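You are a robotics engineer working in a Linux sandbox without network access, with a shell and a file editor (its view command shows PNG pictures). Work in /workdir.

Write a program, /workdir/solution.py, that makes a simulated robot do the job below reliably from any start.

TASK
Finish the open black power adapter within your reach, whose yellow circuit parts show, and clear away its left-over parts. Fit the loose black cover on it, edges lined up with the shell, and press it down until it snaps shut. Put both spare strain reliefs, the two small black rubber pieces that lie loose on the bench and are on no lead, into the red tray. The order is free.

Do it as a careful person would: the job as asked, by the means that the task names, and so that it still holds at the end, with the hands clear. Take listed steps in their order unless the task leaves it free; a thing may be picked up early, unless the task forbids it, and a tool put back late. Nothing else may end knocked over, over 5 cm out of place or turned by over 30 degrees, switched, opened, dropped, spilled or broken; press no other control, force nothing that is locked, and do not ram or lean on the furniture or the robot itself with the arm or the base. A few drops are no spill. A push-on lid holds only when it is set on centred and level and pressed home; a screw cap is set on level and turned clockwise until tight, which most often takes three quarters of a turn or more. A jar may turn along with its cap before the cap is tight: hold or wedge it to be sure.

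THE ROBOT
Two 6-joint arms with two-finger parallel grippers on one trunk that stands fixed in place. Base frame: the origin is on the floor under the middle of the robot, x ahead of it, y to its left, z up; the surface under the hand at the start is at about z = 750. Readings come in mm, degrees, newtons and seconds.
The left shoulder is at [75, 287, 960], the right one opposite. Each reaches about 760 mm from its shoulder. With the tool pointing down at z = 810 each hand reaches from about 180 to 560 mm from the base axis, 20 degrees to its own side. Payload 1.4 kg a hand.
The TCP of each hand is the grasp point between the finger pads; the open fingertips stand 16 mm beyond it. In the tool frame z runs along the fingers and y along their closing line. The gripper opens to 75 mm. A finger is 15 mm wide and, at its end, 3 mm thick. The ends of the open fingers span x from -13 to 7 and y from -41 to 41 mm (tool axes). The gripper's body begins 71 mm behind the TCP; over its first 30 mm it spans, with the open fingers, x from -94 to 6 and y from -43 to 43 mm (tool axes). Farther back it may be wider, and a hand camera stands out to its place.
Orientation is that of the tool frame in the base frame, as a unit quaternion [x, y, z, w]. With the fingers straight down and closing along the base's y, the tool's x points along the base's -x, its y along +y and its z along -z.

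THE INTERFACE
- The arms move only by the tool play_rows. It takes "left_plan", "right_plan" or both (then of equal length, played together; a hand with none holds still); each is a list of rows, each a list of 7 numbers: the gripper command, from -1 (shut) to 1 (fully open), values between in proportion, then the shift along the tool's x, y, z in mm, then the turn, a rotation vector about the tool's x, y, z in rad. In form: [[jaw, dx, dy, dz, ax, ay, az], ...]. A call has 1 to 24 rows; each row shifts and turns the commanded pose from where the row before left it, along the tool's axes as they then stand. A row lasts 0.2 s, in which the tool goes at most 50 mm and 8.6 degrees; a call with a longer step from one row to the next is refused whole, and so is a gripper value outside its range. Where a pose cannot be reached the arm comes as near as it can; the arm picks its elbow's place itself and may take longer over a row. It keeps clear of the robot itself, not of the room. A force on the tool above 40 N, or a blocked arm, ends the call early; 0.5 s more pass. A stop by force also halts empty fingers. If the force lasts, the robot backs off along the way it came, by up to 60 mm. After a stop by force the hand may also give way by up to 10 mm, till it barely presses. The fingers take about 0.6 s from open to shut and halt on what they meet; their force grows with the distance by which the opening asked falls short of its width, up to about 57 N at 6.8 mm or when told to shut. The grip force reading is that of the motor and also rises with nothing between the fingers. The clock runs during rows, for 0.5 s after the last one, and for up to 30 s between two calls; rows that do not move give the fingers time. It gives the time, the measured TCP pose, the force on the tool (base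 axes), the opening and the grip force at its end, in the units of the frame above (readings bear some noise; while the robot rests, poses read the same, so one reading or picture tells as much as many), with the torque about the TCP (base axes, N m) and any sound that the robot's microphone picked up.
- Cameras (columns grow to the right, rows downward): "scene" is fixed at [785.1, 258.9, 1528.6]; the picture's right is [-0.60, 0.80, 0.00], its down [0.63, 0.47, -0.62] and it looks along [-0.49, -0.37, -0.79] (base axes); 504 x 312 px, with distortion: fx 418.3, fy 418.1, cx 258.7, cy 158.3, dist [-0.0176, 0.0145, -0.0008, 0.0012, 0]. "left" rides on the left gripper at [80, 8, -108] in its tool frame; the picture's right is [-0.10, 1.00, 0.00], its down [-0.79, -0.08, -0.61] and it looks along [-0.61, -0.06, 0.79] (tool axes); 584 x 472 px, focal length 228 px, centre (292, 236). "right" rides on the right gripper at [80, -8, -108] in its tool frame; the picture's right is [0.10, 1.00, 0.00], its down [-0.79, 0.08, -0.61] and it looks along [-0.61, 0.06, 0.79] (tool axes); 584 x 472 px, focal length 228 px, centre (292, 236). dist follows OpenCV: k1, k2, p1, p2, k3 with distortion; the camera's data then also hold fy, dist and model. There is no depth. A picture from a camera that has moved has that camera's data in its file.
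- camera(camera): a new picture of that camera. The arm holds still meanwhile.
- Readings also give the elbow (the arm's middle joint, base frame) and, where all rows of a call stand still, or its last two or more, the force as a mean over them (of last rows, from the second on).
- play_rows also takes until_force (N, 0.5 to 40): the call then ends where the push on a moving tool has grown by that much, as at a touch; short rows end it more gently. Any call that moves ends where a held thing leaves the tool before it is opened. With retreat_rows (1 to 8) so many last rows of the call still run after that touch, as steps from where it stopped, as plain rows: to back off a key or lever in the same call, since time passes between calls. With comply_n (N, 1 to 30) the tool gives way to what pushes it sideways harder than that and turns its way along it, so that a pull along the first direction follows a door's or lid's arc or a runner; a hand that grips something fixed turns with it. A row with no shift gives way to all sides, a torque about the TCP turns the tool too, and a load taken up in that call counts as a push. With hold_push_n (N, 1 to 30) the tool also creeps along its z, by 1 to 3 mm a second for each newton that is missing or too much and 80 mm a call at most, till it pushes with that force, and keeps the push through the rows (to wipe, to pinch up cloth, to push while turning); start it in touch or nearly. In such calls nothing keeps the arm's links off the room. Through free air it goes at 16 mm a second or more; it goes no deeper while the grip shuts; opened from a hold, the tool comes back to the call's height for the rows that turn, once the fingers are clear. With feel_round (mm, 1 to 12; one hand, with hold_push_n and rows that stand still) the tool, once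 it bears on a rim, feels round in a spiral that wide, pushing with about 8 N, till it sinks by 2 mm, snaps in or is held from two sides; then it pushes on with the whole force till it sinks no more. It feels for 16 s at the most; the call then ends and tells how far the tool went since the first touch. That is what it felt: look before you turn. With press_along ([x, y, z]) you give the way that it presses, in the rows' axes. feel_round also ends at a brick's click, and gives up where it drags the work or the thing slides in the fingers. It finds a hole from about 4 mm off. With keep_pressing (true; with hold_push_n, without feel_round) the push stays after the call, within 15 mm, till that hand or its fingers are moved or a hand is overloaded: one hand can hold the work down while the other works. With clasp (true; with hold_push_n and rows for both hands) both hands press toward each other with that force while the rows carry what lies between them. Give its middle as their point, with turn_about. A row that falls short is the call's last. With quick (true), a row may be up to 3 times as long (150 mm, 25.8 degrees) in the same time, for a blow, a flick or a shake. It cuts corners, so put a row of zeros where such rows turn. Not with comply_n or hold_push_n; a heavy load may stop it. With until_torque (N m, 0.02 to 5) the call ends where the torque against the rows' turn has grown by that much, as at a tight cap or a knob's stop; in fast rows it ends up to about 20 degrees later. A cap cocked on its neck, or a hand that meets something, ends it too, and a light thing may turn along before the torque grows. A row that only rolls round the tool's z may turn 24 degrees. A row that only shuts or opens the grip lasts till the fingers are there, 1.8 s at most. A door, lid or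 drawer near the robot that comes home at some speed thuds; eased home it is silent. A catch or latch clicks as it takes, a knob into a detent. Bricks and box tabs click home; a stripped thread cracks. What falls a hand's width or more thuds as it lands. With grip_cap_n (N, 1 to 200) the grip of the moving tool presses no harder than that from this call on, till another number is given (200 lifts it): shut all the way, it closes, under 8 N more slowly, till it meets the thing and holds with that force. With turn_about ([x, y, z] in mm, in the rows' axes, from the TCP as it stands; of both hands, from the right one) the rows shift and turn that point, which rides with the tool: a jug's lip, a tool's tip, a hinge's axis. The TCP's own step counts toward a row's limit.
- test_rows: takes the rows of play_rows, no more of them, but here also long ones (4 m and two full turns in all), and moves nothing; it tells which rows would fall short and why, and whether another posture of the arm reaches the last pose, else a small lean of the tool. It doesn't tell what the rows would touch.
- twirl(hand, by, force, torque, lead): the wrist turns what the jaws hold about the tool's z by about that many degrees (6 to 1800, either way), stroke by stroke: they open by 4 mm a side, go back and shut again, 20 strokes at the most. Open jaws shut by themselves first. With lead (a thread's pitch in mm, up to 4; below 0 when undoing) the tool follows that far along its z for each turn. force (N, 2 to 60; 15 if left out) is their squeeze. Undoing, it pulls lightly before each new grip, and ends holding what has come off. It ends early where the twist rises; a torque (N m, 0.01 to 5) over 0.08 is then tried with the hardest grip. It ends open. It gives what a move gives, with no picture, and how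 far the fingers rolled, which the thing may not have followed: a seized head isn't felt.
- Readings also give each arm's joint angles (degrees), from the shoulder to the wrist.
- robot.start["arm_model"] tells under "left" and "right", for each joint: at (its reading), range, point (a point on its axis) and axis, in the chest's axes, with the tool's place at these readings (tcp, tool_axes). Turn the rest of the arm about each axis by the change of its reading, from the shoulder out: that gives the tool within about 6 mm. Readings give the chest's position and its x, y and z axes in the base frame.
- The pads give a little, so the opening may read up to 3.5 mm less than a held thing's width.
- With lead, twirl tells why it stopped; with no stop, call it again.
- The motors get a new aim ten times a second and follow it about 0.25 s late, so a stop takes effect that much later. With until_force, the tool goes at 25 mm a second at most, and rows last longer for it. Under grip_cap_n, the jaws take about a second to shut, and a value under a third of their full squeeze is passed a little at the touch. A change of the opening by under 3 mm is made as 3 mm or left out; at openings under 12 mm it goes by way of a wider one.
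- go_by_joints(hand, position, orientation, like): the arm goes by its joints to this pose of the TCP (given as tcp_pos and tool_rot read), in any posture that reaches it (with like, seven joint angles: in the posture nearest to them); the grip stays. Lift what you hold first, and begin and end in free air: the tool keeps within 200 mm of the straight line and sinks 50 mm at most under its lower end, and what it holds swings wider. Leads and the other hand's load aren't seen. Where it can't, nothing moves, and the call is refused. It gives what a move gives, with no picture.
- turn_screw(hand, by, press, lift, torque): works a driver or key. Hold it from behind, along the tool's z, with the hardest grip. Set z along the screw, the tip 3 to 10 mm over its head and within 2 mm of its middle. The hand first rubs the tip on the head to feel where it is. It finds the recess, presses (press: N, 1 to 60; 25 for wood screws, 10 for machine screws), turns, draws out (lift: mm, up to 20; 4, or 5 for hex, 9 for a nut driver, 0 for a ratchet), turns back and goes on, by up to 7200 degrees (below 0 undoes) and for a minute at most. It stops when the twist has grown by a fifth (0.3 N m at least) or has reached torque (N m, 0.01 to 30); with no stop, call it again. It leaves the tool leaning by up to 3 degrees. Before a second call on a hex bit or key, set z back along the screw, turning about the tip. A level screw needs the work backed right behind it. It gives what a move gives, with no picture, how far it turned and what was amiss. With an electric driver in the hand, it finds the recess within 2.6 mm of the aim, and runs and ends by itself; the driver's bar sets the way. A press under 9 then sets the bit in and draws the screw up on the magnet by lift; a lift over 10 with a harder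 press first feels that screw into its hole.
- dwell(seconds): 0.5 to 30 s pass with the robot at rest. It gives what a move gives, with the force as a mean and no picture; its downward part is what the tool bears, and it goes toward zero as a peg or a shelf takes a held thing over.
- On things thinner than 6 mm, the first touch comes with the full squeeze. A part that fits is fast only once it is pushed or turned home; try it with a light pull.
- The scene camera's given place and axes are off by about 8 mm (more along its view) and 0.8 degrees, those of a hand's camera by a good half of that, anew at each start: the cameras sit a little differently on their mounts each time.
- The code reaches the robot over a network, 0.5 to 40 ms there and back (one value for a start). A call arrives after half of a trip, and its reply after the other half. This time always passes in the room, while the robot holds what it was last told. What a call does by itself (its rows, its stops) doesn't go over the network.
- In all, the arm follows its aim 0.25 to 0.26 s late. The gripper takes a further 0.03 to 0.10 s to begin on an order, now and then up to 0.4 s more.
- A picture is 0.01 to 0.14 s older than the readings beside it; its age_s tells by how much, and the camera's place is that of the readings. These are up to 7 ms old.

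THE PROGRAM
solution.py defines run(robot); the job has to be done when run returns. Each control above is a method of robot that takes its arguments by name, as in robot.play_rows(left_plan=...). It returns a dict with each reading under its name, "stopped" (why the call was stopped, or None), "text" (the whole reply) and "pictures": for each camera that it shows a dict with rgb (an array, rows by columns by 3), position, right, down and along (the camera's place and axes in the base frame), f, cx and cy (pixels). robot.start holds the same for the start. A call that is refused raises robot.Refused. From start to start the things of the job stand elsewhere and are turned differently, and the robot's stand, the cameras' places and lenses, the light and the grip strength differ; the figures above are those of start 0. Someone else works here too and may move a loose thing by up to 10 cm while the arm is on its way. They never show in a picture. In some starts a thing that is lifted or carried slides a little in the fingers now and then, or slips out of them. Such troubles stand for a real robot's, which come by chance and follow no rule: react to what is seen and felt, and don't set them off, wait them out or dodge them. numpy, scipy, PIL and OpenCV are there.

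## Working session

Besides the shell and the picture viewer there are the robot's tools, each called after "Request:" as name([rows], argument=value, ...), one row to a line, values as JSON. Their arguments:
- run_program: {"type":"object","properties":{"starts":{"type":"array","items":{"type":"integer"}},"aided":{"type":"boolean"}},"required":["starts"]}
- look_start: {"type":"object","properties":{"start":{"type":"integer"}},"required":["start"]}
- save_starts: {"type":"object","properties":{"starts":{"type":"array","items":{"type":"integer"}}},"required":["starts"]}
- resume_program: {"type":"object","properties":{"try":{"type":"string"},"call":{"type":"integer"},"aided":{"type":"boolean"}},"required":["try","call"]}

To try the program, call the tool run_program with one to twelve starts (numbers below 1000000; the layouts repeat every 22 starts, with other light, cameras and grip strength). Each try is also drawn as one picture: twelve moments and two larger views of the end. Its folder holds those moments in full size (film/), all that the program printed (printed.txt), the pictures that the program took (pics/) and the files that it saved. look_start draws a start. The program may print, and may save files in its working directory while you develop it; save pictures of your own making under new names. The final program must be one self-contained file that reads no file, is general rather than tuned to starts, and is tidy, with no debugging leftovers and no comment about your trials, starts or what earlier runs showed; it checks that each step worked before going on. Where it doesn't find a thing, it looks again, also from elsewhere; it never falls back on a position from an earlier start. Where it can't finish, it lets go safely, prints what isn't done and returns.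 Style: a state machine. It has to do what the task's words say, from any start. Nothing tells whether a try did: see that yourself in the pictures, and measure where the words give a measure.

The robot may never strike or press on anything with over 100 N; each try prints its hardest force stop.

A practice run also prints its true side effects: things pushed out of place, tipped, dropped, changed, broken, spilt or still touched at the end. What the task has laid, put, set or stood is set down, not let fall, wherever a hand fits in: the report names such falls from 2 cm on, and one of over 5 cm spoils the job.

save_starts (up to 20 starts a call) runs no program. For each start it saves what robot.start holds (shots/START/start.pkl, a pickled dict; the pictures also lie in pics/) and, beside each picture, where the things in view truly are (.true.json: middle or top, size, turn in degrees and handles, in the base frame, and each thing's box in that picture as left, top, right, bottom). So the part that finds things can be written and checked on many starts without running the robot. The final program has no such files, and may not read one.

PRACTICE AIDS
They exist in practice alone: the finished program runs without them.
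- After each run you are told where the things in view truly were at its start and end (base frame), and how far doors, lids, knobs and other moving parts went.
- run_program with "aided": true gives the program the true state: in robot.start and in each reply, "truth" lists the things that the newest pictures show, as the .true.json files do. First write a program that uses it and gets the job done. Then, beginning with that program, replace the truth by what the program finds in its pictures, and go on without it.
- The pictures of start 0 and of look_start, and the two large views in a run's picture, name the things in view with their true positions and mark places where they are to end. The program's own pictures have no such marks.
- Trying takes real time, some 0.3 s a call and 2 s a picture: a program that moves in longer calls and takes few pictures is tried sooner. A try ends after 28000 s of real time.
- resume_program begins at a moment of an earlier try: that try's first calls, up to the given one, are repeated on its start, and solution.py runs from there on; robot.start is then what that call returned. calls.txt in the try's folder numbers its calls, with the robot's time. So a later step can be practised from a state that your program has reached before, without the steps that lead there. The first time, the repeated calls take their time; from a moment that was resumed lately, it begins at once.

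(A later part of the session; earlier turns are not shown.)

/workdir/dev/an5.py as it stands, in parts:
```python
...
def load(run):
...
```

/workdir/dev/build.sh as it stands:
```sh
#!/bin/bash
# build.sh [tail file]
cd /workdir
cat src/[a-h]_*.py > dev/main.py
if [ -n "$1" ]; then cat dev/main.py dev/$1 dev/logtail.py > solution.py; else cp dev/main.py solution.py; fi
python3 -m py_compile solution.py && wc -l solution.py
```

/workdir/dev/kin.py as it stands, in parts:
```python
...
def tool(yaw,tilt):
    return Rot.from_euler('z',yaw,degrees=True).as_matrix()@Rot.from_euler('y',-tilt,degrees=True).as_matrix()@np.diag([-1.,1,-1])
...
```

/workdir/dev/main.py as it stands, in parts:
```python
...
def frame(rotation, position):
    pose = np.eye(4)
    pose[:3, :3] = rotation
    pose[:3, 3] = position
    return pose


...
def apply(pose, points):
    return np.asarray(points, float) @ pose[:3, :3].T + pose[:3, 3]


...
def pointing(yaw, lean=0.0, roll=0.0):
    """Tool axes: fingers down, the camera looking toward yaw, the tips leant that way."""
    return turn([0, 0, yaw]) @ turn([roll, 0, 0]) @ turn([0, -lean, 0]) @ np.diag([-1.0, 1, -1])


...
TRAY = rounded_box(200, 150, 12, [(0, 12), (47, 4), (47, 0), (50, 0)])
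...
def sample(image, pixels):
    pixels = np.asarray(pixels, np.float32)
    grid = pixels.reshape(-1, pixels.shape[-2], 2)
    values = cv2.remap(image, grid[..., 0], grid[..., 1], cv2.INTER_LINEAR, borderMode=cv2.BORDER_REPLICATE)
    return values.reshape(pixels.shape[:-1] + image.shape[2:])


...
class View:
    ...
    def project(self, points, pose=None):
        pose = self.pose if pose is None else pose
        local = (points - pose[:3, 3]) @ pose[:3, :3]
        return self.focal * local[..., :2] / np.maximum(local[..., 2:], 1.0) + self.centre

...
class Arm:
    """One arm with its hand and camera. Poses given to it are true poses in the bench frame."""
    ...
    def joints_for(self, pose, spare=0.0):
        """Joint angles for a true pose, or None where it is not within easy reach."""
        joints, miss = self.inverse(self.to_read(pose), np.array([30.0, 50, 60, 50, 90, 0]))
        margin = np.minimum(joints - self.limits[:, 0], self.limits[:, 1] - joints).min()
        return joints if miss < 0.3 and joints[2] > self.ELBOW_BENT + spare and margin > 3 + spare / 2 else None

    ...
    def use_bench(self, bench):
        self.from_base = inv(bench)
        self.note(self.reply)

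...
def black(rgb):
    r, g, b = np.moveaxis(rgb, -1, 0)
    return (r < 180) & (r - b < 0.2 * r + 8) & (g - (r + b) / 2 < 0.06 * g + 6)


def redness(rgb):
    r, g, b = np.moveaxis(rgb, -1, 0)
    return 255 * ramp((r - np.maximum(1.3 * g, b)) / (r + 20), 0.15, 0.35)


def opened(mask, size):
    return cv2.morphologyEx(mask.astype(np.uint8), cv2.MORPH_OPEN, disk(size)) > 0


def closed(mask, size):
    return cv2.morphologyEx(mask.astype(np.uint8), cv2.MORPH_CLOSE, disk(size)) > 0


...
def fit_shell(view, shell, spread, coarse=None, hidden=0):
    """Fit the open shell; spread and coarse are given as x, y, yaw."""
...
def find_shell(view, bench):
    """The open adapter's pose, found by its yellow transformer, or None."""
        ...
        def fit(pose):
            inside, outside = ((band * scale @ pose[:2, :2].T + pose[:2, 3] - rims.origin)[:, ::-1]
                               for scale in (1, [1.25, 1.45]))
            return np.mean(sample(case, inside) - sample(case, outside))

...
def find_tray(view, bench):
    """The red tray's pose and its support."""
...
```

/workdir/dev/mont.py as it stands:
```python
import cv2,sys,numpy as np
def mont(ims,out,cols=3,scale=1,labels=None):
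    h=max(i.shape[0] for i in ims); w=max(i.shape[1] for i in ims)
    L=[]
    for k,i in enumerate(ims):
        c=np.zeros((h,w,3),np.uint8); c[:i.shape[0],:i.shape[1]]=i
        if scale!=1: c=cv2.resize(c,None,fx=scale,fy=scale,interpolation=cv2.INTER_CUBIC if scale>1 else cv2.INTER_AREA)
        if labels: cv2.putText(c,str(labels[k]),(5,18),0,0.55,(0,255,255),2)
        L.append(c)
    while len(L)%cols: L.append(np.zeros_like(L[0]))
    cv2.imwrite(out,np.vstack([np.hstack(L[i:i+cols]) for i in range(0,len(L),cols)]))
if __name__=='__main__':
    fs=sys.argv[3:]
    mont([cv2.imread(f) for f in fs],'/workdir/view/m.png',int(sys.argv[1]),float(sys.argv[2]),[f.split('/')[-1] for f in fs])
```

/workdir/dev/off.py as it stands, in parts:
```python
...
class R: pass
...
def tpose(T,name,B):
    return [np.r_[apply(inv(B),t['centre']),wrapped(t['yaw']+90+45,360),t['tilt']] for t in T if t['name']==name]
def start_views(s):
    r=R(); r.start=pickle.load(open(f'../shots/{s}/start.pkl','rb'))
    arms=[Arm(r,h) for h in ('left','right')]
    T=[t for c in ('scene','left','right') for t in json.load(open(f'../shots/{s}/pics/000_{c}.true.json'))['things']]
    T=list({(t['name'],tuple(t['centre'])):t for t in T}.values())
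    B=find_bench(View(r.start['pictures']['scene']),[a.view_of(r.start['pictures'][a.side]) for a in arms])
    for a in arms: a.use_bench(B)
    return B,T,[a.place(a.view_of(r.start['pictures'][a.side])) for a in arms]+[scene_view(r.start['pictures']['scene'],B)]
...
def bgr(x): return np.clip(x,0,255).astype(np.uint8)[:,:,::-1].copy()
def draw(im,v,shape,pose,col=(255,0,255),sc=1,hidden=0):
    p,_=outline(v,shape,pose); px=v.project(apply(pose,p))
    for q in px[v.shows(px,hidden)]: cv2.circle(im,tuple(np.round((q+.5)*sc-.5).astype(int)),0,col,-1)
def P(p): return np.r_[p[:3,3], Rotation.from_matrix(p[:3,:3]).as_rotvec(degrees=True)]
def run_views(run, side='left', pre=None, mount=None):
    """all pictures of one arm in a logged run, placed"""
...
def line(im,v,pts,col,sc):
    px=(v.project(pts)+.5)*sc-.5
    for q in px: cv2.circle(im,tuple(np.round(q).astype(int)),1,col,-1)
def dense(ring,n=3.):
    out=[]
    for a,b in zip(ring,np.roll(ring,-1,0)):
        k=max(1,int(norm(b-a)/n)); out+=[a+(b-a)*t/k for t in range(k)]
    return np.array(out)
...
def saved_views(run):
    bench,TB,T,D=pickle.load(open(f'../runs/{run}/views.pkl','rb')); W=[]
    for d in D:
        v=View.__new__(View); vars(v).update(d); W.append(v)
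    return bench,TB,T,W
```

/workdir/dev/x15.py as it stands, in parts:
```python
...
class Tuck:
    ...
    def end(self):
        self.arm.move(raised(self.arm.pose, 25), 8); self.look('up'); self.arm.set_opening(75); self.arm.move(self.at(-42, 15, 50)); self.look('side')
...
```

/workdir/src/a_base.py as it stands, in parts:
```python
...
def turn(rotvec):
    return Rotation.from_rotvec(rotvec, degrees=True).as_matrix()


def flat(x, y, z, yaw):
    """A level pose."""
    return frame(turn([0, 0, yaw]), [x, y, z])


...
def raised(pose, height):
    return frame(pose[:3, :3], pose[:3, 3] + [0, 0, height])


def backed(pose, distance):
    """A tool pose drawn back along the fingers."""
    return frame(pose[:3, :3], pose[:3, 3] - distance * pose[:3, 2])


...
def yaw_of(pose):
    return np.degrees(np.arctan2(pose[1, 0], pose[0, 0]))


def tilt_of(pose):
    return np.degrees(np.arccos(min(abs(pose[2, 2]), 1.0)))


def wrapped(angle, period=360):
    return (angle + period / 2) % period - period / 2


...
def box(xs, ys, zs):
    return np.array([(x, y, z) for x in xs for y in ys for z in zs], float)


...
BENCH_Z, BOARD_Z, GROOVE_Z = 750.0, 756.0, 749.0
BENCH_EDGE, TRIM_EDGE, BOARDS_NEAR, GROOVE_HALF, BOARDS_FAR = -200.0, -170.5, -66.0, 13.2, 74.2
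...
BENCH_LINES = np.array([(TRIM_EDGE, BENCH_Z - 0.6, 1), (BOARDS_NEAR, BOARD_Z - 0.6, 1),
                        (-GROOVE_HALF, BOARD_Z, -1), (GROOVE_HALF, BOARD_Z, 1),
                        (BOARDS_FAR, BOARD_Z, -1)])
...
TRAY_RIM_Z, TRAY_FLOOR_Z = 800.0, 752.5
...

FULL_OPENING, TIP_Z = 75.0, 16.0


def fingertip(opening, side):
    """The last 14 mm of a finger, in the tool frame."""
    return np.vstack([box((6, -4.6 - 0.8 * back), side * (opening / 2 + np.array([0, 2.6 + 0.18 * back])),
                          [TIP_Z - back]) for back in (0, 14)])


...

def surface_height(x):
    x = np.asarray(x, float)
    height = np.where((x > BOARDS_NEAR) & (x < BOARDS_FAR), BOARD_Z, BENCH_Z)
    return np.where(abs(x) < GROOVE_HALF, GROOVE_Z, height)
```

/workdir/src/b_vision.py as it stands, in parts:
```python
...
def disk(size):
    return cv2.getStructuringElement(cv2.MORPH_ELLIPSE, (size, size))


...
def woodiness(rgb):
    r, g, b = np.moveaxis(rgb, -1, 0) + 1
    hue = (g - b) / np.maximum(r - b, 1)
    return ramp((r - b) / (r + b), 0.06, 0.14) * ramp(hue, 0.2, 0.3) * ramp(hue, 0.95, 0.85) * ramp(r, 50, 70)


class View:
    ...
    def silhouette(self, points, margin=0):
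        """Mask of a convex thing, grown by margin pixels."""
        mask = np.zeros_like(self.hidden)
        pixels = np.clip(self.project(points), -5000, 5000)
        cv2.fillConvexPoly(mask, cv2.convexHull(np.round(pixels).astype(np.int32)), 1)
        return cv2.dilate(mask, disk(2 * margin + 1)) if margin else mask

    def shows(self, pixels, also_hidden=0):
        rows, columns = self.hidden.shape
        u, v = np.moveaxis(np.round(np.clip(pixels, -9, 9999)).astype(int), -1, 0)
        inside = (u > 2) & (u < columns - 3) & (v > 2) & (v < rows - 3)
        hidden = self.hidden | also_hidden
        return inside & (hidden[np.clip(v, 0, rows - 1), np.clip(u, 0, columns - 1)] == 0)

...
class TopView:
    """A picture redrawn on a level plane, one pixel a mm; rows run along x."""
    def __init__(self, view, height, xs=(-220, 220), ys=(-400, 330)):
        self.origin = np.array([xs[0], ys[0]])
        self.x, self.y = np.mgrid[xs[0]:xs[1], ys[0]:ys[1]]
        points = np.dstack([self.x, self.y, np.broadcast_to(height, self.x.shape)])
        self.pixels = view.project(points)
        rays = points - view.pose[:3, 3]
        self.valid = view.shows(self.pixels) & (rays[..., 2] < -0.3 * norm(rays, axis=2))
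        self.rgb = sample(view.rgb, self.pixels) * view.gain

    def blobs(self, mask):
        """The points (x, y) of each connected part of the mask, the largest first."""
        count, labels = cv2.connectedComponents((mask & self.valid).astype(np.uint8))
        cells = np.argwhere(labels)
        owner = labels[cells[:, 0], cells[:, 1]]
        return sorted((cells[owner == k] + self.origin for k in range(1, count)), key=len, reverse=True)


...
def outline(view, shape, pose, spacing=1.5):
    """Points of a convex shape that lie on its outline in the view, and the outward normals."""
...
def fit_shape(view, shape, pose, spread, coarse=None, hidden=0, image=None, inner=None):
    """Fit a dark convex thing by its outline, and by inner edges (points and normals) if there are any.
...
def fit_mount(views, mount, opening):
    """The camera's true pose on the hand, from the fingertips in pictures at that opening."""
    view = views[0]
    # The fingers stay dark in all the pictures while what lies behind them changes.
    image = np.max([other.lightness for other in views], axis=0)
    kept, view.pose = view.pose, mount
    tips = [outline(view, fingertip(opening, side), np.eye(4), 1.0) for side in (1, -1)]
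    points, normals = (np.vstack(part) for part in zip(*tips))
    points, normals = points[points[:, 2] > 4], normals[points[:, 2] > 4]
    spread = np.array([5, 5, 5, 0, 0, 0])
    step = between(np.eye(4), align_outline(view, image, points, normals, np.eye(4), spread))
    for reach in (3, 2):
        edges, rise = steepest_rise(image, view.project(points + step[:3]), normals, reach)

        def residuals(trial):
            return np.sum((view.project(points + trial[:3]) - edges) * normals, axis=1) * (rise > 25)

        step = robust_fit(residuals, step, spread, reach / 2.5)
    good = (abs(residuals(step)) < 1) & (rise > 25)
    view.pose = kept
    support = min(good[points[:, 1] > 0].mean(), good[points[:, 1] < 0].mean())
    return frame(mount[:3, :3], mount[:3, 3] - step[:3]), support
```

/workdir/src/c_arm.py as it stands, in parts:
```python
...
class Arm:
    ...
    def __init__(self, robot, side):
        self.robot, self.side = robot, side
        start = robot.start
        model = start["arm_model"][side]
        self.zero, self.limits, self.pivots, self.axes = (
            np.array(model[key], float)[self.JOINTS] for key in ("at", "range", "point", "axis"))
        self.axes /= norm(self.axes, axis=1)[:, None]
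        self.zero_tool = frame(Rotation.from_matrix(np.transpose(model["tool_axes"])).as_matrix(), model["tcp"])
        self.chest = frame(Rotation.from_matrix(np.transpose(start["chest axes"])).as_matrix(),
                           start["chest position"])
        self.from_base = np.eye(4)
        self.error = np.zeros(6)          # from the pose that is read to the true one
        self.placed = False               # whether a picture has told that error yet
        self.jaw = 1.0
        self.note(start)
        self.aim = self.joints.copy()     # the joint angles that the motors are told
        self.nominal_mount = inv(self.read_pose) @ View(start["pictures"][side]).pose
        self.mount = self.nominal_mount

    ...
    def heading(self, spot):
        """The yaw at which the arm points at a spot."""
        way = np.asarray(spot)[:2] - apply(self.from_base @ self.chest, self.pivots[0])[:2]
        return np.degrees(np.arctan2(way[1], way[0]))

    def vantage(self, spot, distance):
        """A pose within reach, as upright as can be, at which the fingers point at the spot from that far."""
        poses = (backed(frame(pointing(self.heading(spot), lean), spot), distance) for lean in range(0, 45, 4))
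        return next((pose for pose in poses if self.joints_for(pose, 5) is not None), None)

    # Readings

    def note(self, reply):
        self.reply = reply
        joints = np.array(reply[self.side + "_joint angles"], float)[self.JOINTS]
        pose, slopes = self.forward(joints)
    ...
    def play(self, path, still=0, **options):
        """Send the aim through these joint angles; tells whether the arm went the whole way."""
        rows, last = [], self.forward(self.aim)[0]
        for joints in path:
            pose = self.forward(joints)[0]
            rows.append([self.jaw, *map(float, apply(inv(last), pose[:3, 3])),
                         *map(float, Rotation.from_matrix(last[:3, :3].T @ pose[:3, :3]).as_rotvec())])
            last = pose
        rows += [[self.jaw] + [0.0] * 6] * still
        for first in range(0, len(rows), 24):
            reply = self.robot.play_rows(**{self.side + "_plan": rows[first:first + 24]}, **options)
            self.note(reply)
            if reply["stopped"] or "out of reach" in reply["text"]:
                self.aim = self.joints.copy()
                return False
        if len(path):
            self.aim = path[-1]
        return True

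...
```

```bash
cd /workdir/dev; cat > t23.py <<'E'
from off import *
ims=[];lab=[]
for run,pre in (('028_start3',None),('031_start3',('028_start3',12))):
    B,W=run_views(run,pre=pre); shell=None
    for v in W[1:]:
        if shell is None: shell,s=find_shell(v,B)
        if shell is None: continue
        sh,s=fit_shell(v,shell,[2,4,1],[2,6,1])
        if s>.4: shell=sh
        if pre and v.call<=12: continue
        g=np.mgrid[-62:-15:.2,-42:5:.2]; pts=apply(shell,np.dstack([g[0],g[1],np.full(g[0].shape,19.)]))
        im=bgr(255*(sample(v.rgb,v.project(pts))*v.gain/255*1.6)**.8)
        for y in (-29,-24,-20): cv2.line(im,(int((y+42)*5),0),(int((y+42)*5),12),(255,0,255))
        for x in (-52,-46,-29): cv2.line(im,(0,int((x+62)*5)),(12,int((x+62)*5)),(255,0,255))
        ims.append(im[::-1,::-1].copy()); lab.append('%s #%d %s'%(run[:3],v.call,np.int32(apply(inv(shell),v.tool[:3,3]))))
mont(ims,'../view/m.png',7,1,lab)
E
python3 t23.py
```

```text
Traceback (most recent call last):
  File "/workdir/dev/t23.py", line 4, in <module>
    B,W=run_views(run,pre=pre); shell=None
        ~~~~~~~~~^^^^^^^^^^^^^
  File "/workdir/dev/off.py", line 38, in run_views
    r=R(); r.start=L[0][2]; arms=[Arm(r,h) for h in ('left','right')]; pics=r.start['pictures']
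                                  ~~~^^^^^
  File "/workdir/dev/main.py", line 501, in __init__
    self.nominal_mount = inv(self.read_pose) @ View(start["pictures"][side]).pose
                                                    ~~~~~~~~~~~~~~~~~^^^^^^
KeyError: 'right'
```

View /workdir/view/m.png

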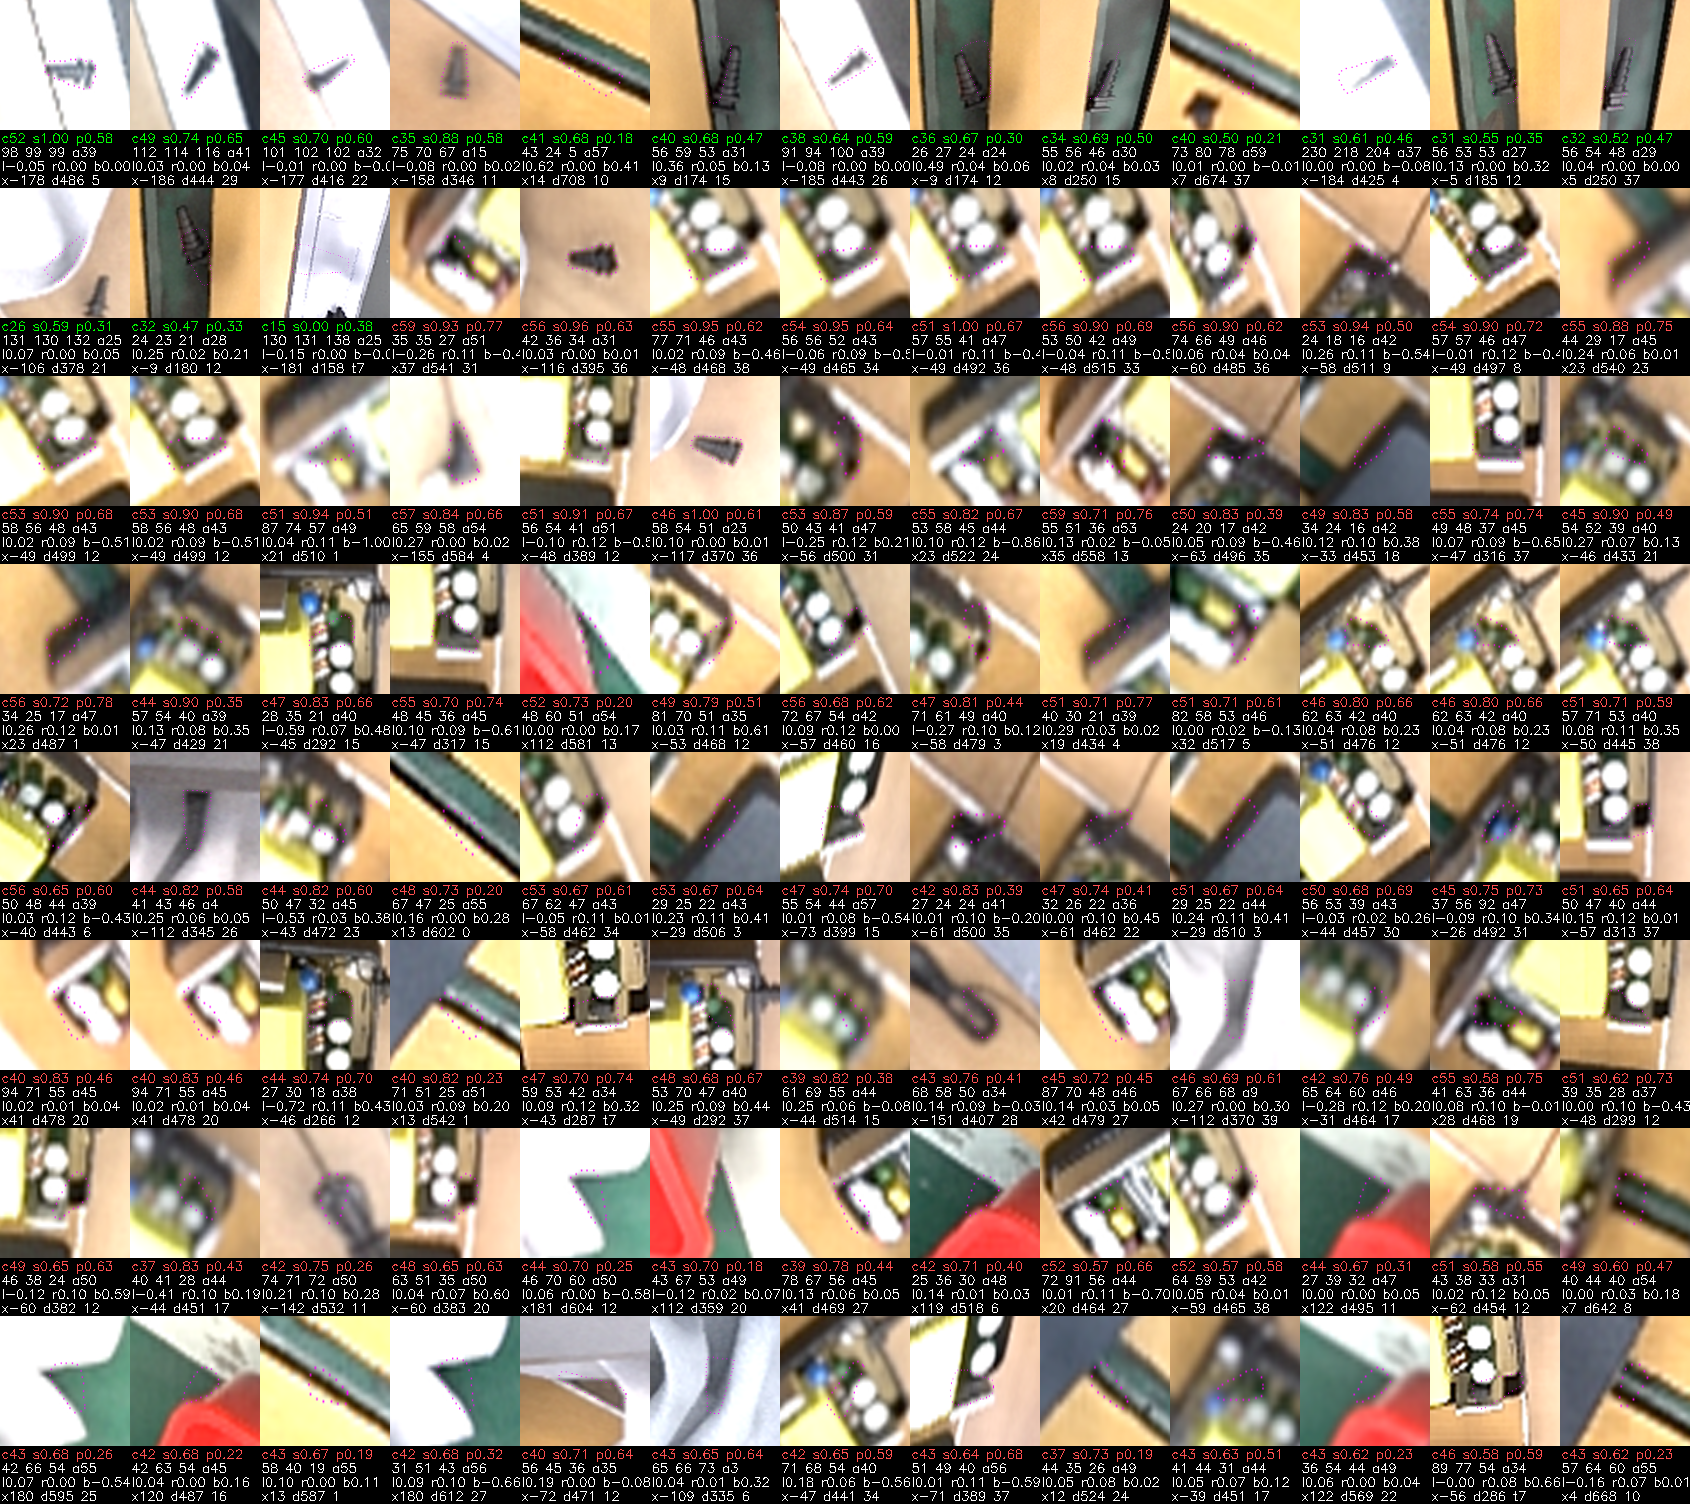

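```bash
cd /workdir/dev; cat > t23.py <<'E'
from off import *
L=pickle.load(open('../runs/030_start3/log.pkl','rb'))
for n,k,r in L:
    if 'heard' in r['text']: print(n,{a:b for a,b in r.items() if a not in('truth','pictures')})
print([list(r.keys()) for n,k,r in L if n=='camera'][0]); print(list(L[5][2].keys()))
r=R(); r.start=pickle.load(open('../shots/0/start.pkl','rb')); a=Arm(r,'right'); print(a.limits)
B=start_views(0)[0]; a.use_bench(B)
print(apply(a.from_base@a.chest,a.pivots[0]))
t0=time.time()
for yaw in range(-180,180,20): print(yaw,a.joints_for(frame(pointing(yaw,0),[0,-80,765]),3))
print(time.time()-t0)
E
python3 t23.py
```

```text
play_rows {'stopped': None, 'text': "clock: 120.8\nleft_tcp_pos: [487.1, 3.1, 807.7]\nleft_tool_rot: [0.333, 0.938, -0.041, 0.091]\nleft_ft_force: [2.8, -1.9, 17.1]\nleft_mean force: [1.93, -1.24, 17.79]\nleft_wrist_torque: [0.09, 0.09, 0.01]\nleft_width: 0.0\nleft_gripper_force: 43.6\nleft_joint angles: [34.6, 67.5, 0.0, 38.3, 62.8, 88.2, -4.3]\nleft_elbow: [277.1, 150.0, 1060.9]\nright_tcp_pos: [302.9, -137.8, 991.5]\nright_tool_rot: [-0.001, 1.0, 0.004, 0.0]\nright_ft_force: [-0.4, 0.3, -0.8]\nright_mean force: [-0.23, -0.12, 0.02]\nright_wrist_torque: [0.03, -0.03, 0.02]\nright_width: 75.1\nright_gripper_force: 0.1\nright_joint angles: [29.2, 12.4, 0.0, 88.2, 79.2, 89.6, 29.2]\nright_elbow: [127.2, -263.1, 1218.0]\nleft joints allow a turn about the tool's z of: [110.0, -120.0]\nchest position: [-0.3, -0.0, 960.0]\nchest axes: [[1.0, 0.0, 0.0003], [0.0, 1.0, 0.0], [-0.0003, 0.0, 1.0]]\nheard: snap", 'clock': 120.8, 'left_tcp_pos': [487.1, 3.1, 807.7], 'left_tool_rot': [0.333, 0.938, -0.041, 0.091], 'left_ft_force': [2.8, -1.9, 17.1], 'left_mean force': [1.93, -1.24, 17.79], 'left_wrist_torque': [0.09, 0.09, 0.01], 'left_width':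 0.0, 'left_gripper_force': 43.6, 'left_joint angles': [34.6, 67.5, 0.0, 38.3, 62.8, 88.2, -4.3], 'left_elbow': [277.1, 150.0, 1060.9], 'right_tcp_pos': [302.9, -137.8, 991.5], 'right_tool_rot': [-0.001, 1.0, 0.004, 0.0], 'right_ft_force': [-0.4, 0.3, -0.8], 'right_mean force': [-0.23, -0.12, 0.02], 'right_wrist_torque': [0.03, -0.03, 0.02], 'right_width': 75.1, 'right_gripper_force': 0.1, 'right_joint angles': [29.2, 12.4, 0.0, 88.2, 79.2, 89.6, 29.2], 'right_elbow': [127.2, -263.1, 1218.0], "left joints allow a turn about the tool's z of": [110.0, -120.0], 'chest position': [-0.3, -0.0, 960.0], 'chest axes': [[1.0, 0.0, 0.0003], [0.0, 1.0, 0.0], [-0.0003, 0.0, 1.0]], 'heard': 'snap'}
['stopped', 'text', 'taken', 'truth', 'pictures']
['stopped', 'text', 'clock', 'left_tcp_pos', 'left_tool_rot', 'left_ft_force', 'left_wrist_torque', 'left_width', 'left_gripper_force', 'left_joint angles', 'left_elbow', 'right_tcp_pos', 'right_tool_rot', 'right_ft_force', 'right_wrist_torque', 'right_width', 'right_gripper_force', 'right_joint angles', 'right_elbow', "left joints allow a turn about the tool's z of", 'chest position', 'chest axes', 'truth', 'pictures']
[[-148.  173.]
 [ -88.  118.]
 [   2.  175.]
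 [ -88.   88.]
 [   2.  178.]
 [-118.  118.]]
[ -88.3 -523.8  918.9]
-180 [ 38.3  50.9  81.6  47.5  90.  -95.7]
-160 None
-140 None
-120 None
-100 None
-80 None
-60 None
-40 None
-20 [27.2 51.2 80.9 47.9 90.  93.2]
0 [27.4 54.5 74.5 50.9 90.  73.4]
20 [28.2 57.7 68.3 54.  90.  54.2]
40 [29.5 60.5 62.8 56.7 90.  35.5]
60 [31.1 62.4 59.  58.5 90.  17.1]
80 [32.8 63.1 57.8 59.1 90.  -1.1]
100 [ 34.6  62.3  59.4  58.4  90.  -19.4]
120 [ 36.1  60.2  63.4  56.4  90.  -37.8]
140 [ 37.4  57.4  69.   53.7  90.  -56.6]
160 [ 38.1  54.1  75.3  50.6  90.  -75.8]
0.14839529991149902
```

```bash
cd /workdir; cp -r src dev/src_old2; python3 - <<'E'
import re
p='src/a_base.py'; s=open(p).read()
s=s.replace('''FULL_OPENING, TIP_Z = 75.0, 16.0
''','''# A strain relief about its middle, lying on its side; x points to its thin end.
RELIEF = np.array([(x, radius * np.cos(angle), radius * np.sin(angle) - 0.1 * x)
                   for x, radius in ((-10.3, 5.0), (-5.5, 5.0), (10.3, 2.3))
                   for angle in np.radians(range(0, 360, 20))])
RELIEF_HEIGHT = 4.0

FULL_OPENING, TIP_Z = 75.0, 16.0


def tip_at(place, lean, aside=0.0):
    """The tool pose whose fingers lean along a place's x, their lowest corners level with it and to either side."""
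    return place @ frame(pointing(0, lean), [0, aside, 0]) @ flat(-6, 0, -TIP_Z, 0)
''')
s=s.replace('''def surface_height(x):''','''def hand_points(opening):
    """Points on the fingers, on their way shut, on the hand's body and on its camera, in the tool frame."""
    points = [box((8, -45, -94), (-45, 0, 45), [-68]), box((60, 80, 105), (-25, 0, 25), [-92])]
    for back in (0, 3, 6, 12, 20, 30, 45, 62):
        halves = np.linspace(2, opening / 2 + 2.6 + 0.25 * back, 5)
        points.append(box(np.linspace(6, -4.6 - 0.8 * back, 5), np.r_[halves, -halves], [TIP_Z - back]))
    return np.vstack(points)


def surface_height(x):''')
open(p,'w').write(s)

p='src/b_vision.py'; s=open(p).read()
s=s.replace('''        self.origin = np.array([xs[0], ys[0]])
''','''        self.origin, self.height, self.eye = np.array([xs[0], ys[0]]), height, view.pose[:3, 3]
''')
s=s.replace('''        points = np.dstack([self.x, self.y, np.broadcast_to(height, self.x.shape)])
        self.pixels = view.project(points)
        rays = points - view.pose[:3, 3]
        self.valid = view.shows(self.pixels) & (rays[..., 2] < -0.3 * norm(rays, axis=2))
        self.rgb = sample(view.rgb, self.pixels) * view.gain
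''','''        points = np.dstack([self.x, self.y, np.full(self.x.shape, height)])
        self.pixels = view.project(points)
        self.distance = norm(points - self.eye, axis=2)
        self.valid = view.shows(self.pixels) & (self.eye[2] - height > 0.3 * self.distance)
        self.rgb = sample(view.rgb, self.pixels) * view.gain

    def at_height(self, points, height):
        """Where the lines of sight through these points come to that height."""
        return self.eye + (points - self.eye) * (height - self.eye[2]) / (points[..., 2:] - self.eye[2])

    def behind(self, image, points):
        """The values of an image of this plane where these points show in it."""
        return sample(np.float32(image), (self.at_height(points, self.height)[..., :2] - self.origin)[..., ::-1])
''')
s=s.replace("spread = np.array([5, 5, 5, 0, 0, 0])","spread = np.array([5, 5, 7, 0, 0, 0])")
open(p,'w').write(s)

p='src/c_arm.py'; s=open(p).read()
s=s.replace('''        self.jaw = 1.0
''','''        self.jaw = 1.0
        self.sounds = []                  # what was heard while this arm moved
''')
s=s.replace('''            self.note(reply)
            if reply''','''            self.note(reply)
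            self.sounds += [sound for sound in ("snap", "pop") if sound in str(reply.get("heard"))]
            if reply''')
s=s.replace('''    def vantage(self, spot, distance):
        """A pose within reach, as upright as can be, at which the fingers point at the spot from that far."""
        poses = (backed(frame(pointing(self.heading(spot), lean), spot), distance) for lean in range(0, 45, 4))
        return next((pose for pose in poses if self.joints_for(pose, 5) is not None), None)
''','''    def vantage(self, spot, distance):
        """A pose within reach, as upright as can be, at which the fingers point at the spot from that far."""
        poses = (backed(frame(pointing(self.heading(spot), lean), spot), distance) for lean in range(0, 45, 4))
        return next((pose for pose in poses if self.joints_for(pose, 5) is not None), None)

    def least_lean(self, places, leans, spare):
        """The first of the leans with which the fingertips reach all the places, or None."""
        return next((lean for lean in leans
                     if all(self.joints_for(tip_at(place, lean), spare) is not None for place in places)), None)
''')
open(p,'w').write(s)
E
cat > src/e_reliefs.py <<'E'

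# ------------------------------------------------------ the strain reliefs

def brightness(rgb):
    """On a log scale, so that an edge counts alike on light and on dark ground."""
    return np.log(0.4 * rgb[..., 0] + 0.6 * rgb[..., 1] + 8).astype(np.float32)


def grown(mask, margin):
    return cv2.dilate(mask.astype(np.uint8), disk(2 * margin + 1)) > 0


def fit_relief(view, spot):
    """Fit a strain relief within a few mm of a spot: its pose, the contrast of its outline, and its support."""
    image = 100 * brightness(view.rgb * view.gain)
    shifts = box(range(-5, 6), range(-5, 6), [0])[:, None]
    scale = view.focal / apply(inv(view.pose), spot)[2]
    found = []
    for yaw in range(0, 360, 15):
        points, normals = outline(view, RELIEF, flat(*spot, yaw))
        pixels = view.project(apply(flat(*spot, yaw), points) + shifts)
        rise = sample(image, pixels + (1 + scale) * normals) - sample(image, pixels - 0.8 * normals)
        contrast = np.clip(rise, -30, 60).mean(axis=1)
        found.append((contrast.max(), flat(*(spot + shifts[contrast.argmax(), 0]), yaw)))
    contrast, pose = max(found, key=lambda fit: fit[0])
    pose, support = fit_shape(view, RELIEF, pose, [2, 2, 0, 0, 0, 10], image=image)
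    return pose, contrast, support


class Ground(TopView):
    """The bench near a camera, and what lies on it. Bare, the bench looks alike all along its length."""

    def __init__(self, view):
        super().__init__(view, BOARD_Z + 1, xs=(-260, 330), ys=(-480, 380))
        self.view = view
        self.valid &= (self.distance < 480) & (self.x > BENCH_EDGE)
        self.light = brightness(self.rgb)
        self.usual = np.ma.median(np.ma.array(self.light, mask=~self.valid), axis=1).filled(0)[:, None]
        self.darkening = (self.usual - self.light) * self.valid
        self.dark = black(self.rgb) & (self.darkening > 0.5)
        self.cases = np.zeros_like(self.dark)
        for blob in self.blobs(opened(self.dark, 7)):
            self.cases[tuple((blob - self.origin).T)] = len(blob) > 600
        self.cases = closed(self.cases, 33)
        wood = (self.x > TRIM_EDGE) & (self.x < BOARDS_FAR) & (abs(self.x - BENCH_LINES[:, :1, None]).min(axis=0) > 6)
        self.cloth = wood & (abs(self.x) > GROOVE_HALF) & (woodiness(self.rgb) < 0.2) & (self.rgb[..., 0] < 235)
        self.cloth = opened(self.cloth & ~self.dark & self.valid, 7)

    def specks(self):
        """Spots that are darker than the bench to either side of them."""
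        dips = cv2.morphologyEx(self.light, cv2.MORPH_BLACKHAT, np.ones((1, 35), np.uint8))
        dips = cv2.GaussianBlur(np.minimum(dips, 0.8) * self.valid, (0, 0), 3.5)
        peaks = (dips == cv2.dilate(dips, disk(15))) & (dips > np.where(self.usual > 4.5, 0.4, 0.22))
        plain = ~grown(self.cases | ~self.valid & (self.x > BENCH_EDGE), 10) & (self.distance < 2 * (self.eye[2] - BOARD_Z))
        spots = np.c_[np.argwhere(peaks & plain) + self.origin, np.full(np.sum(peaks & plain), self.height)]
        return self.at_height(spots, surface_height(spots[:, :1]) + RELIEF_HEIGHT)

    def covered_by(self, relief, margin):
        return sample(self.view.silhouette(apply(relief, RELIEF), margin), self.pixels) > 0

    def on_lead(self, relief):
        """Whether a thin dark line runs on from an end, as it does from the plug and from a fitted relief."""
        lines = np.minimum(self.darkening, cv2.morphologyEx(self.light, cv2.MORPH_BLACKHAT, disk(11)))
        fan = np.array([[(x, y, -2) for y in np.linspace(-1, 1, 21) * (0.45 * x - 2.5)] for x in range(13, 28)])
        ahead, back = (np.percentile(self.behind(lines, apply(relief, fan * [side, 1, 1])).max(axis=1), 20)
                       for side in (1, -1))
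        return ahead > 0.3 + 0.3 * (abs(relief[0, 3]) < GROOVE_HALF) or back > 0.7

    def lies_free(self, relief):
        """Whether it is black, on no lead, and has bare bench round it."""
        colour = np.median(sample(self.rgb, (self.at_height(apply(relief, box(range(-8, 4), (-1, 0, 1), [0])), self.height)[:, :2]
                                             - self.origin)[:, ::-1]), axis=0)
        own = self.covered_by(relief, 2)
        ring = grown(own, 4) & ~own
        odd = (abs(self.darkening) > 0.75) | self.cloth | (redness(self.rgb) > 128)
        return black(colour) and colour[0] < 90 and odd[ring].mean() < 0.13 and not self.on_lead(relief)

    def reliefs(self):
        """The poses of the loose strain reliefs, the clearest first."""
        fits = sorted(map(lambda spot: fit_relief(self.view, spot), self.specks()), key=lambda fit: -fit[1] * fit[2])
        return [pose for pose, contrast, support in fits if contrast > 30 and support > 0.42 and self.lies_free(pose)]

    def heights(self, without=None):
        """How high the bench, or whatever lies there, reaches at each spot."""
        heights = cv2.dilate(np.float32(surface_height(self.x)), disk(3))
        dark = self.dark if without is None else self.dark & ~self.covered_by(without, 4)
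        for mask, margin, top in ((dark, 2, heights + 5), (opened(dark, 5), 2, heights + 11), (self.cloth, 3, heights + 12),
                                  (self.cases, 3, BOARD_Z + 40), (opened(redness(self.rgb) > 128, 9), 10, TRAY_RIM_Z)):
            heights = np.where(grown(mask & self.valid, margin), np.maximum(heights, top), heights)
        return heights

    def intrusion(self, heights, points):
        """How deep the deepest of these points would sink into something."""
        cells = np.clip(np.round(points[..., :2] - self.origin).astype(int), 0, np.array(heights.shape) - 1)
        return np.maximum(heights[cells[..., 0], cells[..., 1]] - points[..., 2], 0).max(axis=-1)


def plan_grip(arm, ground, relief, tried=()):
    """The best grip on a relief, across it or by its ends: the tool's pose, its opening and the yaw; or None."""
    heights, middle = ground.heights(relief), relief[:3, 3] - [0, 0, RELIEF_HEIGHT]
    grips = []
    for offset in np.add.outer((0, 90, 180, 270), (-28, -19, -9, 0, 9, 19, 28)).ravel():
        yaw = yaw_of(relief) + offset
        place = flat(*middle, yaw)
        lean = arm.least_lean([place, raised(place, 50)], range(0, 41, 5), 3)
        if lean is None:
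            continue
        extent = (RELIEF @ turn([0, 0, offset]))[:, 1]
        awkward = (0.08 * abs(wrapped(offset, 90)) + 1.2 * (abs(wrapped(offset, 180)) > 45) + 0.08 * lean
                   + 0.004 * abs(wrapped(yaw - arm.heading(middle))) + sum(abs(wrapped(yaw - old, 180)) < 25 for old in tried))
        for gaps in box((3, 5, 8), (3, 5, 8), [0])[:, :2]:
            low, high = extent.min() - gaps[0], extent.max() + gaps[1]
            points = hand_points(high - low)
            for ahead in (-4, -2, 0, 2, 4):
                pose = tip_at(place @ flat(ahead + 0.09 * lean - 6, (low + high) / 2, 0, 0), lean)
                depth = ground.intrusion(heights, apply(pose, points))
                grips.append((awkward + np.sum(3 / gaps) + 0.06 * ahead ** 2 + depth, depth, pose, high - low, yaw))
    grips = [grip for grip in grips if grip[1] < 7]
    return min(grips, key=lambda grip: grip[0])[2:] if grips else None


def reliefs_in(view, tray):
    """Where small black things lie on the tray's floor, in the tray's frame."""
    top = TopView(view, TRAY_FLOOR_Z + RELIEF_HEIGHT, xs=(-220, 400))
    local = abs((np.dstack([top.x, top.y]) - tray[:2, 3]) @ tray[:2, :2])
    floor = (local[..., 0] < 88) & (local[..., 1] < 63) & top.valid
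    if not floor.any():
        return []
    dark = top.rgb[..., 0] < 0.55 * cv2.medianBlur(np.uint8(top.rgb[..., 0].clip(0, 255)), 41)
    return [apply(inv(tray), [*blob.mean(axis=0), 0])[:2] for blob in top.blobs(opened(dark & floor, 3))
            if 60 < len(blob) < 600]


def plan_release(arm, tray, taken):
    """A tool pose on the tray's floor, well clear of its rim and of what lies in it; or None."""
    spots = sorted(box(range(-60, 61, 15), range(-36, 37, 12), [TRAY_FLOOR_Z - tray[2, 3]]), key=lambda spot: norm(spot[:2]))
    poses = []
    for spot in spots:
        if any(norm(spot[:2] - other) < 40 for other in taken):
            continue
        place = flat(*apply(tray, spot), arm.heading(apply(tray, spot)))
        lean = arm.least_lean([place, raised(place, 70)], range(0, 41, 5), 0)
        if lean is None:
            continue
        points = apply(inv(tray) @ tip_at(place, lean), hand_points(35))
        inside = np.minimum(100 - abs(points[:, 0]), 75 - abs(points[:, 1])) - 12
        clearance = np.maximum(abs(inside + 6) - 6, points[:, 2] + tray[2, 3] - TRAY_RIM_Z).min()
        poses.append((min(clearance, 18) - 0.4 * lean - 0.05 * norm(spot[:2]), tip_at(place, lean)))
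    return max(poses, key=lambda pose: pose[0])[1] if poses else None

E
cat > dev/t24.py <<'E'
from off import *
ims=[];lab=[]
for run in ('032_start12','032_start15','032_start37','032_start20','032_start7'):
    bench,TB,T,W=saved_views(run)
    r=R(); r.start=pickle.load(open(f'../runs/{run}/log.pkl','rb'))[0][2]; arm=Arm(r,'right'); arm.use_bench(bench)
    R_=[apply(inv(TB),t['centre']) for t in T if t['name']=='spare strain relief']; print(run,R_)
    for k,v in enumerate(W):
        t0=time.time(); g=Ground(v); n=len(g.specks()); F=g.reliefs(); t1=time.time()-t0
        print('  ',k,n,[np.r_[np.int32(p[:2,3]),int(yaw_of(p))].tolist() for p in F],'%.1fs'%t1)
        if k in (5,7):
            tr=R_[(k-5)//2]; F=[p for p in F if norm(p[:2,3]-tr[:2])<35]
            if not F: continue
            t0=time.time(); G=plan_grip(arm,g,F[0]); H=g.heights(F[0]); c=np.int32(F[0][:2,3]-g.origin)
            im=bgr(g.rgb*1.3); im[...,0]=np.clip((H-749)*12,0,255); im=cv2.resize(im[c[0]-50:c[0]+50,c[1]-60:c[1]+60],None,fx=3,fy=3)
            if G:
                for side in (1,-1):
                    pts=apply(G[0],fingertip(G[1],side)); 
                    for sl,col in ((np.s_[:4],(255,255,255)),(np.s_[4:],(0,255,255))):
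                        q=((pts[sl,:2]-g.origin-c+[50,60]+.5)*3)[:,::-1]; cv2.polylines(im,[cv2.convexHull(np.int32(q))],True,col)
            ims.append(im); lab.append('%s l%d w%d y%d %.1fs'%(run[9:],tilt_of(G[0]),G[1],wrapped(G[2]),time.time()-t0) if G else 'none')
    tray,s=find_tray(W[9],bench); t0=time.time(); p=plan_release(arm,tray,[]); a=apply(inv(tray)@p,[6,0,16]); p2=plan_release(arm,tray,[a[:2]])
    print('  tray',s,reliefs_in(W[9],tray),a,tilt_of(p),apply(inv(tray)@p2,[6,0,16]),tilt_of(p2),time.time()-t0)
mont(ims,'../view/m.png',4,1,lab)
E
cd dev; ./build.sh x15.py; python3 t24.py
```

```text
1103 solution.py
032_start12 [array([ -4.2, -39.5, 753. ]), array([-53. , -33.2, 760. ])]
   0 12 [[-53, -36, 74], [-9, -44, 100]] 1.1s
   1 6 [] 0.9s
   2 8 [[-53, -35, 74], [-60, 90, 61]] 0.8s
   3 10 [[-53, -34, 73], [-8, -44, 99]] 0.8s
   4 15 [] 1.3s
   5 12 [[-53, -30, 73], [-9, -39, 100]] 1.1s
   6 11 [[-9, -39, 102], [-9, -26, 106]] 1.3s
   7 11 [[-53, -30, 73], [-48, 95, 149], [-9, -39, 99]] 1.0s
   8 7 [[-53, -30, 73], [-5, -33, -74]] 0.6s
   9 21 [[-10, 220, 103], [-2, 214, -12]] 2.0s
  tray 0.7694610778443114 [] [ 45. -12.  -7.] 4.999999999999919 [ 0.  0. -7.] 15.000000000000018 4.388261318206787
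032_start15 [array([  5. , -81.3, 753. ]), array([ 31.2, -46.6, 760. ])]
   0 10 [[5, -72, -104]] 0.9s
   1 6 [[6, -69, -102]] 0.8s
   2 12 [[-60, 99, 60]] 1.1s
   3 12 [[30, -39, 3], [-47, 100, 149], [10, -76, 75]] 1.2s
   4 14 [[-47, 97, 148]] 1.5s
   5 13 [[31, -37, 1], [9, -74, 77]] 0.8s
   6 6 [[31, -36, -1], [9, -75, 79]] 0.6s
   7 8 [[30, -36, 0], [9, -74, 78]] 0.7s
   8 4 [[30, -36, 0], [9, -76, 81]] 0.4s
   9 18 [[31, -32, -1], [-73, 123, 151], [8, -72, -81]] 1.7s
  tray 0.36649214659685864 [] [15.   0.   1.3] 15.000000000000018 [ 60.  -12.    1.3] 4.999999999999919 4.71002984046936
032_start37 [array([  5. , -81.3, 753. ]), array([ 31.2, -46.6, 760. ])]
   0 4 [[8, -72, 59]] 0.5s
   1 6 [[5, -77, -104]] 0.5s
   2 11 [] 0.7s
   3 10 [[30, -43, 3], [-47, 95, 151], [9, -81, 76]] 0.9s
   4 14 [[-203, 191, -74], [-46, 95, 148]] 1.2s
   5 14 [[30, -45, 2], [9, -82, 77]] 1.3s
   6 7 [[30, -45, 1], [9, -83, 76]] 0.6s
   7 11 [[30, -45, 0], [9, -82, 80]] 1.2s
   8 8 [[30, -45, 3], [9, -82, 81]] 1.0s
   9 17 [[31, -44, 0], [-71, 108, 153], [5, -82, -110]] 1.5s
  tray 0.6498599439775911 [array([ 75.6, -56.8])] [ 0.   0.  -5.4] 15.000000000000043 [ 45.  -12.   -5.4] 9.999999999999975 4.903215169906616
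032_start20 [array([-156.2,   84.2,  754. ]), array([-30.3, -13.4, 760. ])]
   0 5 [[-156, 78, -118]] 0.6s
   1 5 [[-30, -12, -75]] 0.7s
   2 8 [[-30, -17, -75]] 0.9s
   3 10 [[-30, -16, -74]] 0.8s
   4 15 [[-156, 79, -119]] 1.4s
   5 13 [[-156, 77, -119]] 1.3s
   6 11 [] 1.3s
   7 11 [[-29, -22, -76]] 1.2s
   8 9 [[-30, -20, -75]] 1.0s
   9 12 [[-29, -22, -72], [-79, 91, 165]] 1.3s
  tray 0.7401812688821753 [] [ 30.  -12.   -5.4] 4.999999999999992 [-15.   -0.   -5.4] 15.000000000000043 4.2071757316589355
032_start7 [array([-187.3,  -74.2,  754. ]), array([  35.4, -292.7,  760. ])]
   0 14 [[35, -291, 118], [-187, -73, 43], [10, -481, 77], [11, -273, 76]] 1.2s
   1 21 [[35, -291, 119], [40, -73, 91], [41, -77, -75]] 1.6s
   2 10 [[-187, -74, 42]] 0.8s
   3 11 [[-187, -74, 45]] 1.0s
   4 3 [[-202, 81, 84]] 0.5s
   5 11 [[-187, -73, 41], [-58, -69, 46]] 1.1s
   6 7 [[-187, -73, 42]] 0.6s
   7 17 [[35, -288, 116], [-187, -69, 31], [329, -269, -90], [331, -345, -93], [331, -327, -91]] 0.9s
   8 8 [[35, -289, 116]] 0.7s
   9 26 [[-10, 72, 103], [-10, 98, -103]] 2.1s
  tray 0.8457142857142858 [array([ 78.1, -56.5])] [ 0.  -0.  -5.6] 15.000000000000043 [45.   0.  -5.6] 9.999999999999975 4.332684755325317
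```

View /workdir/view/m.png

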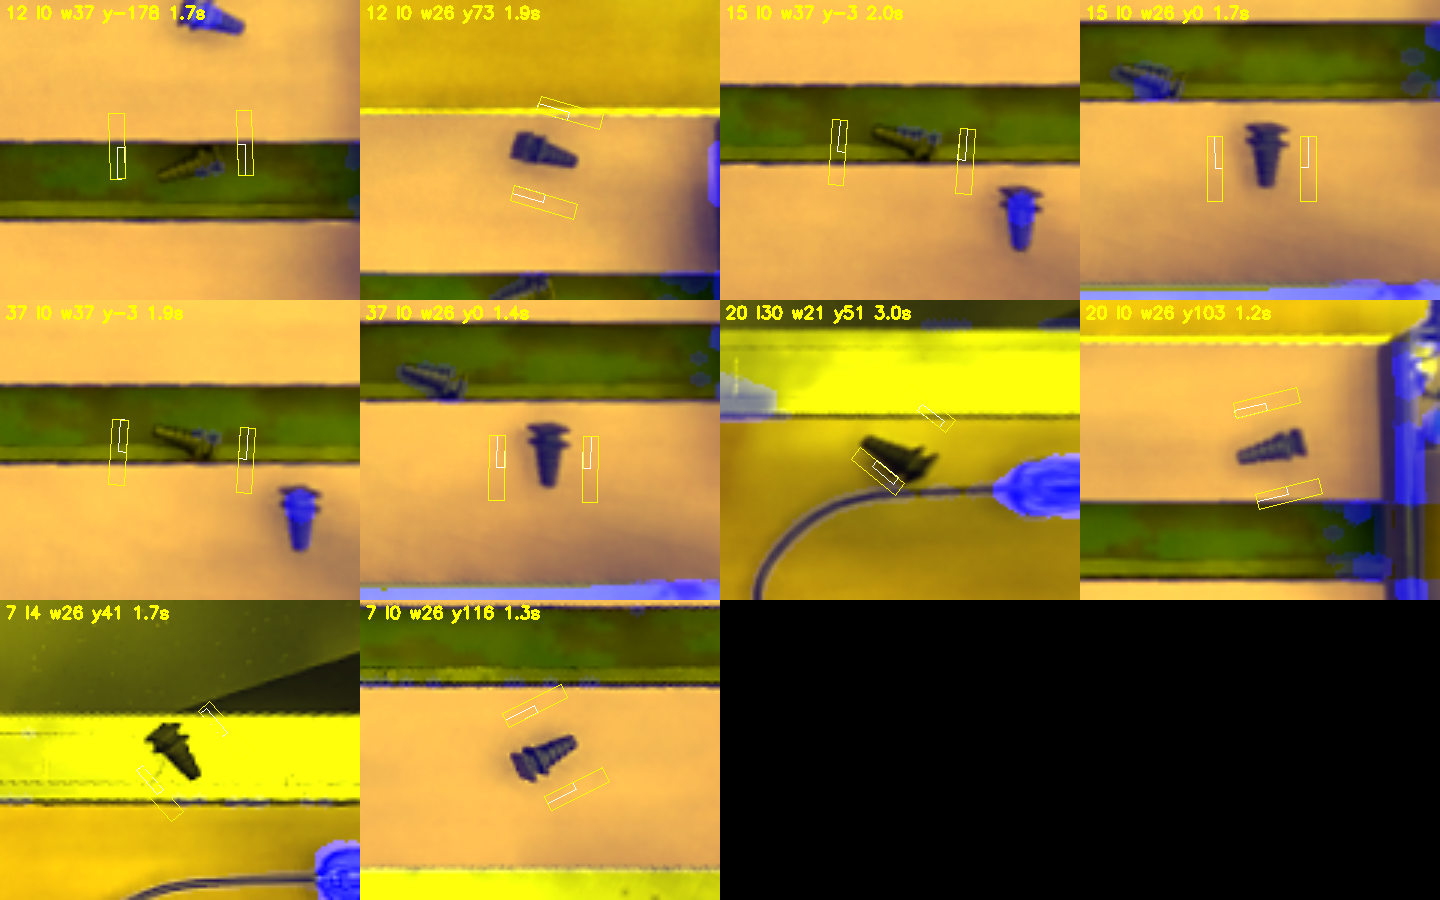

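```bash
cd /workdir/dev; cat > t25.py <<'E'
from off import *
ims=[];lab=[]
for run in ('032_start12','032_start15','032_start37','032_start7'):
    bench,TB,T,W=saved_views(run); v=W[9]
    tray,s=find_tray(v,bench); t=[t for t in T if 'tray' in t['name']][0]; print(P(tray),s,tpose(T,'red reject tray',TB),t['size'],t.get('foot_top_z'),v.placed)
    im=bgr(v.rgb); draw(im,v,TRAY,tray,col=(255,255,0)); 
    for q in v.project(apply(tray,dense(np.array([[-88,-63,0],[88,-63,0],[88,63,0],[-88,63,0.]]))+[0,0,756.5-tray[2,3]])): cv2.circle(im,tuple(np.int32(q)),0,(255,255,255))
    ims.append(im)
mont(ims,'../view/m.png',2,1.4)
E
python3 t25.py
```

```text
[167.5  11.  759.5   0.    0.  -83.5] 0.7694610778443114 [array([171.2,  12.8, 775. ,   7. ,   0. ])] [200.0, 150.0, 50.0] [750.0, 800.0] True
[145.  -19.7 751.2   0.    0.  -89.4] 0.36649214659685864 [array([ 149.3,  -43.1,  775. , -179. ,    0. ])] [200.0, 150.0, 50.0] [750.0, 800.0] True
[153.3 -47.1 757.9   0.    0.  -87.7] 0.6498599439775911 [array([ 149.3,  -43.1,  775. , -179. ,    0. ])] [200.0, 150.0, 50.0] [750.0, 800.0] True
[ 142.1 -117.5  758.1    0.     0.   -88. ] 0.8457142857142858 [array([ 146.4, -118. ,  775. ,    2. ,    0. ])] [200.0, 150.0, 50.0] [750.0, 800.0] True
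```

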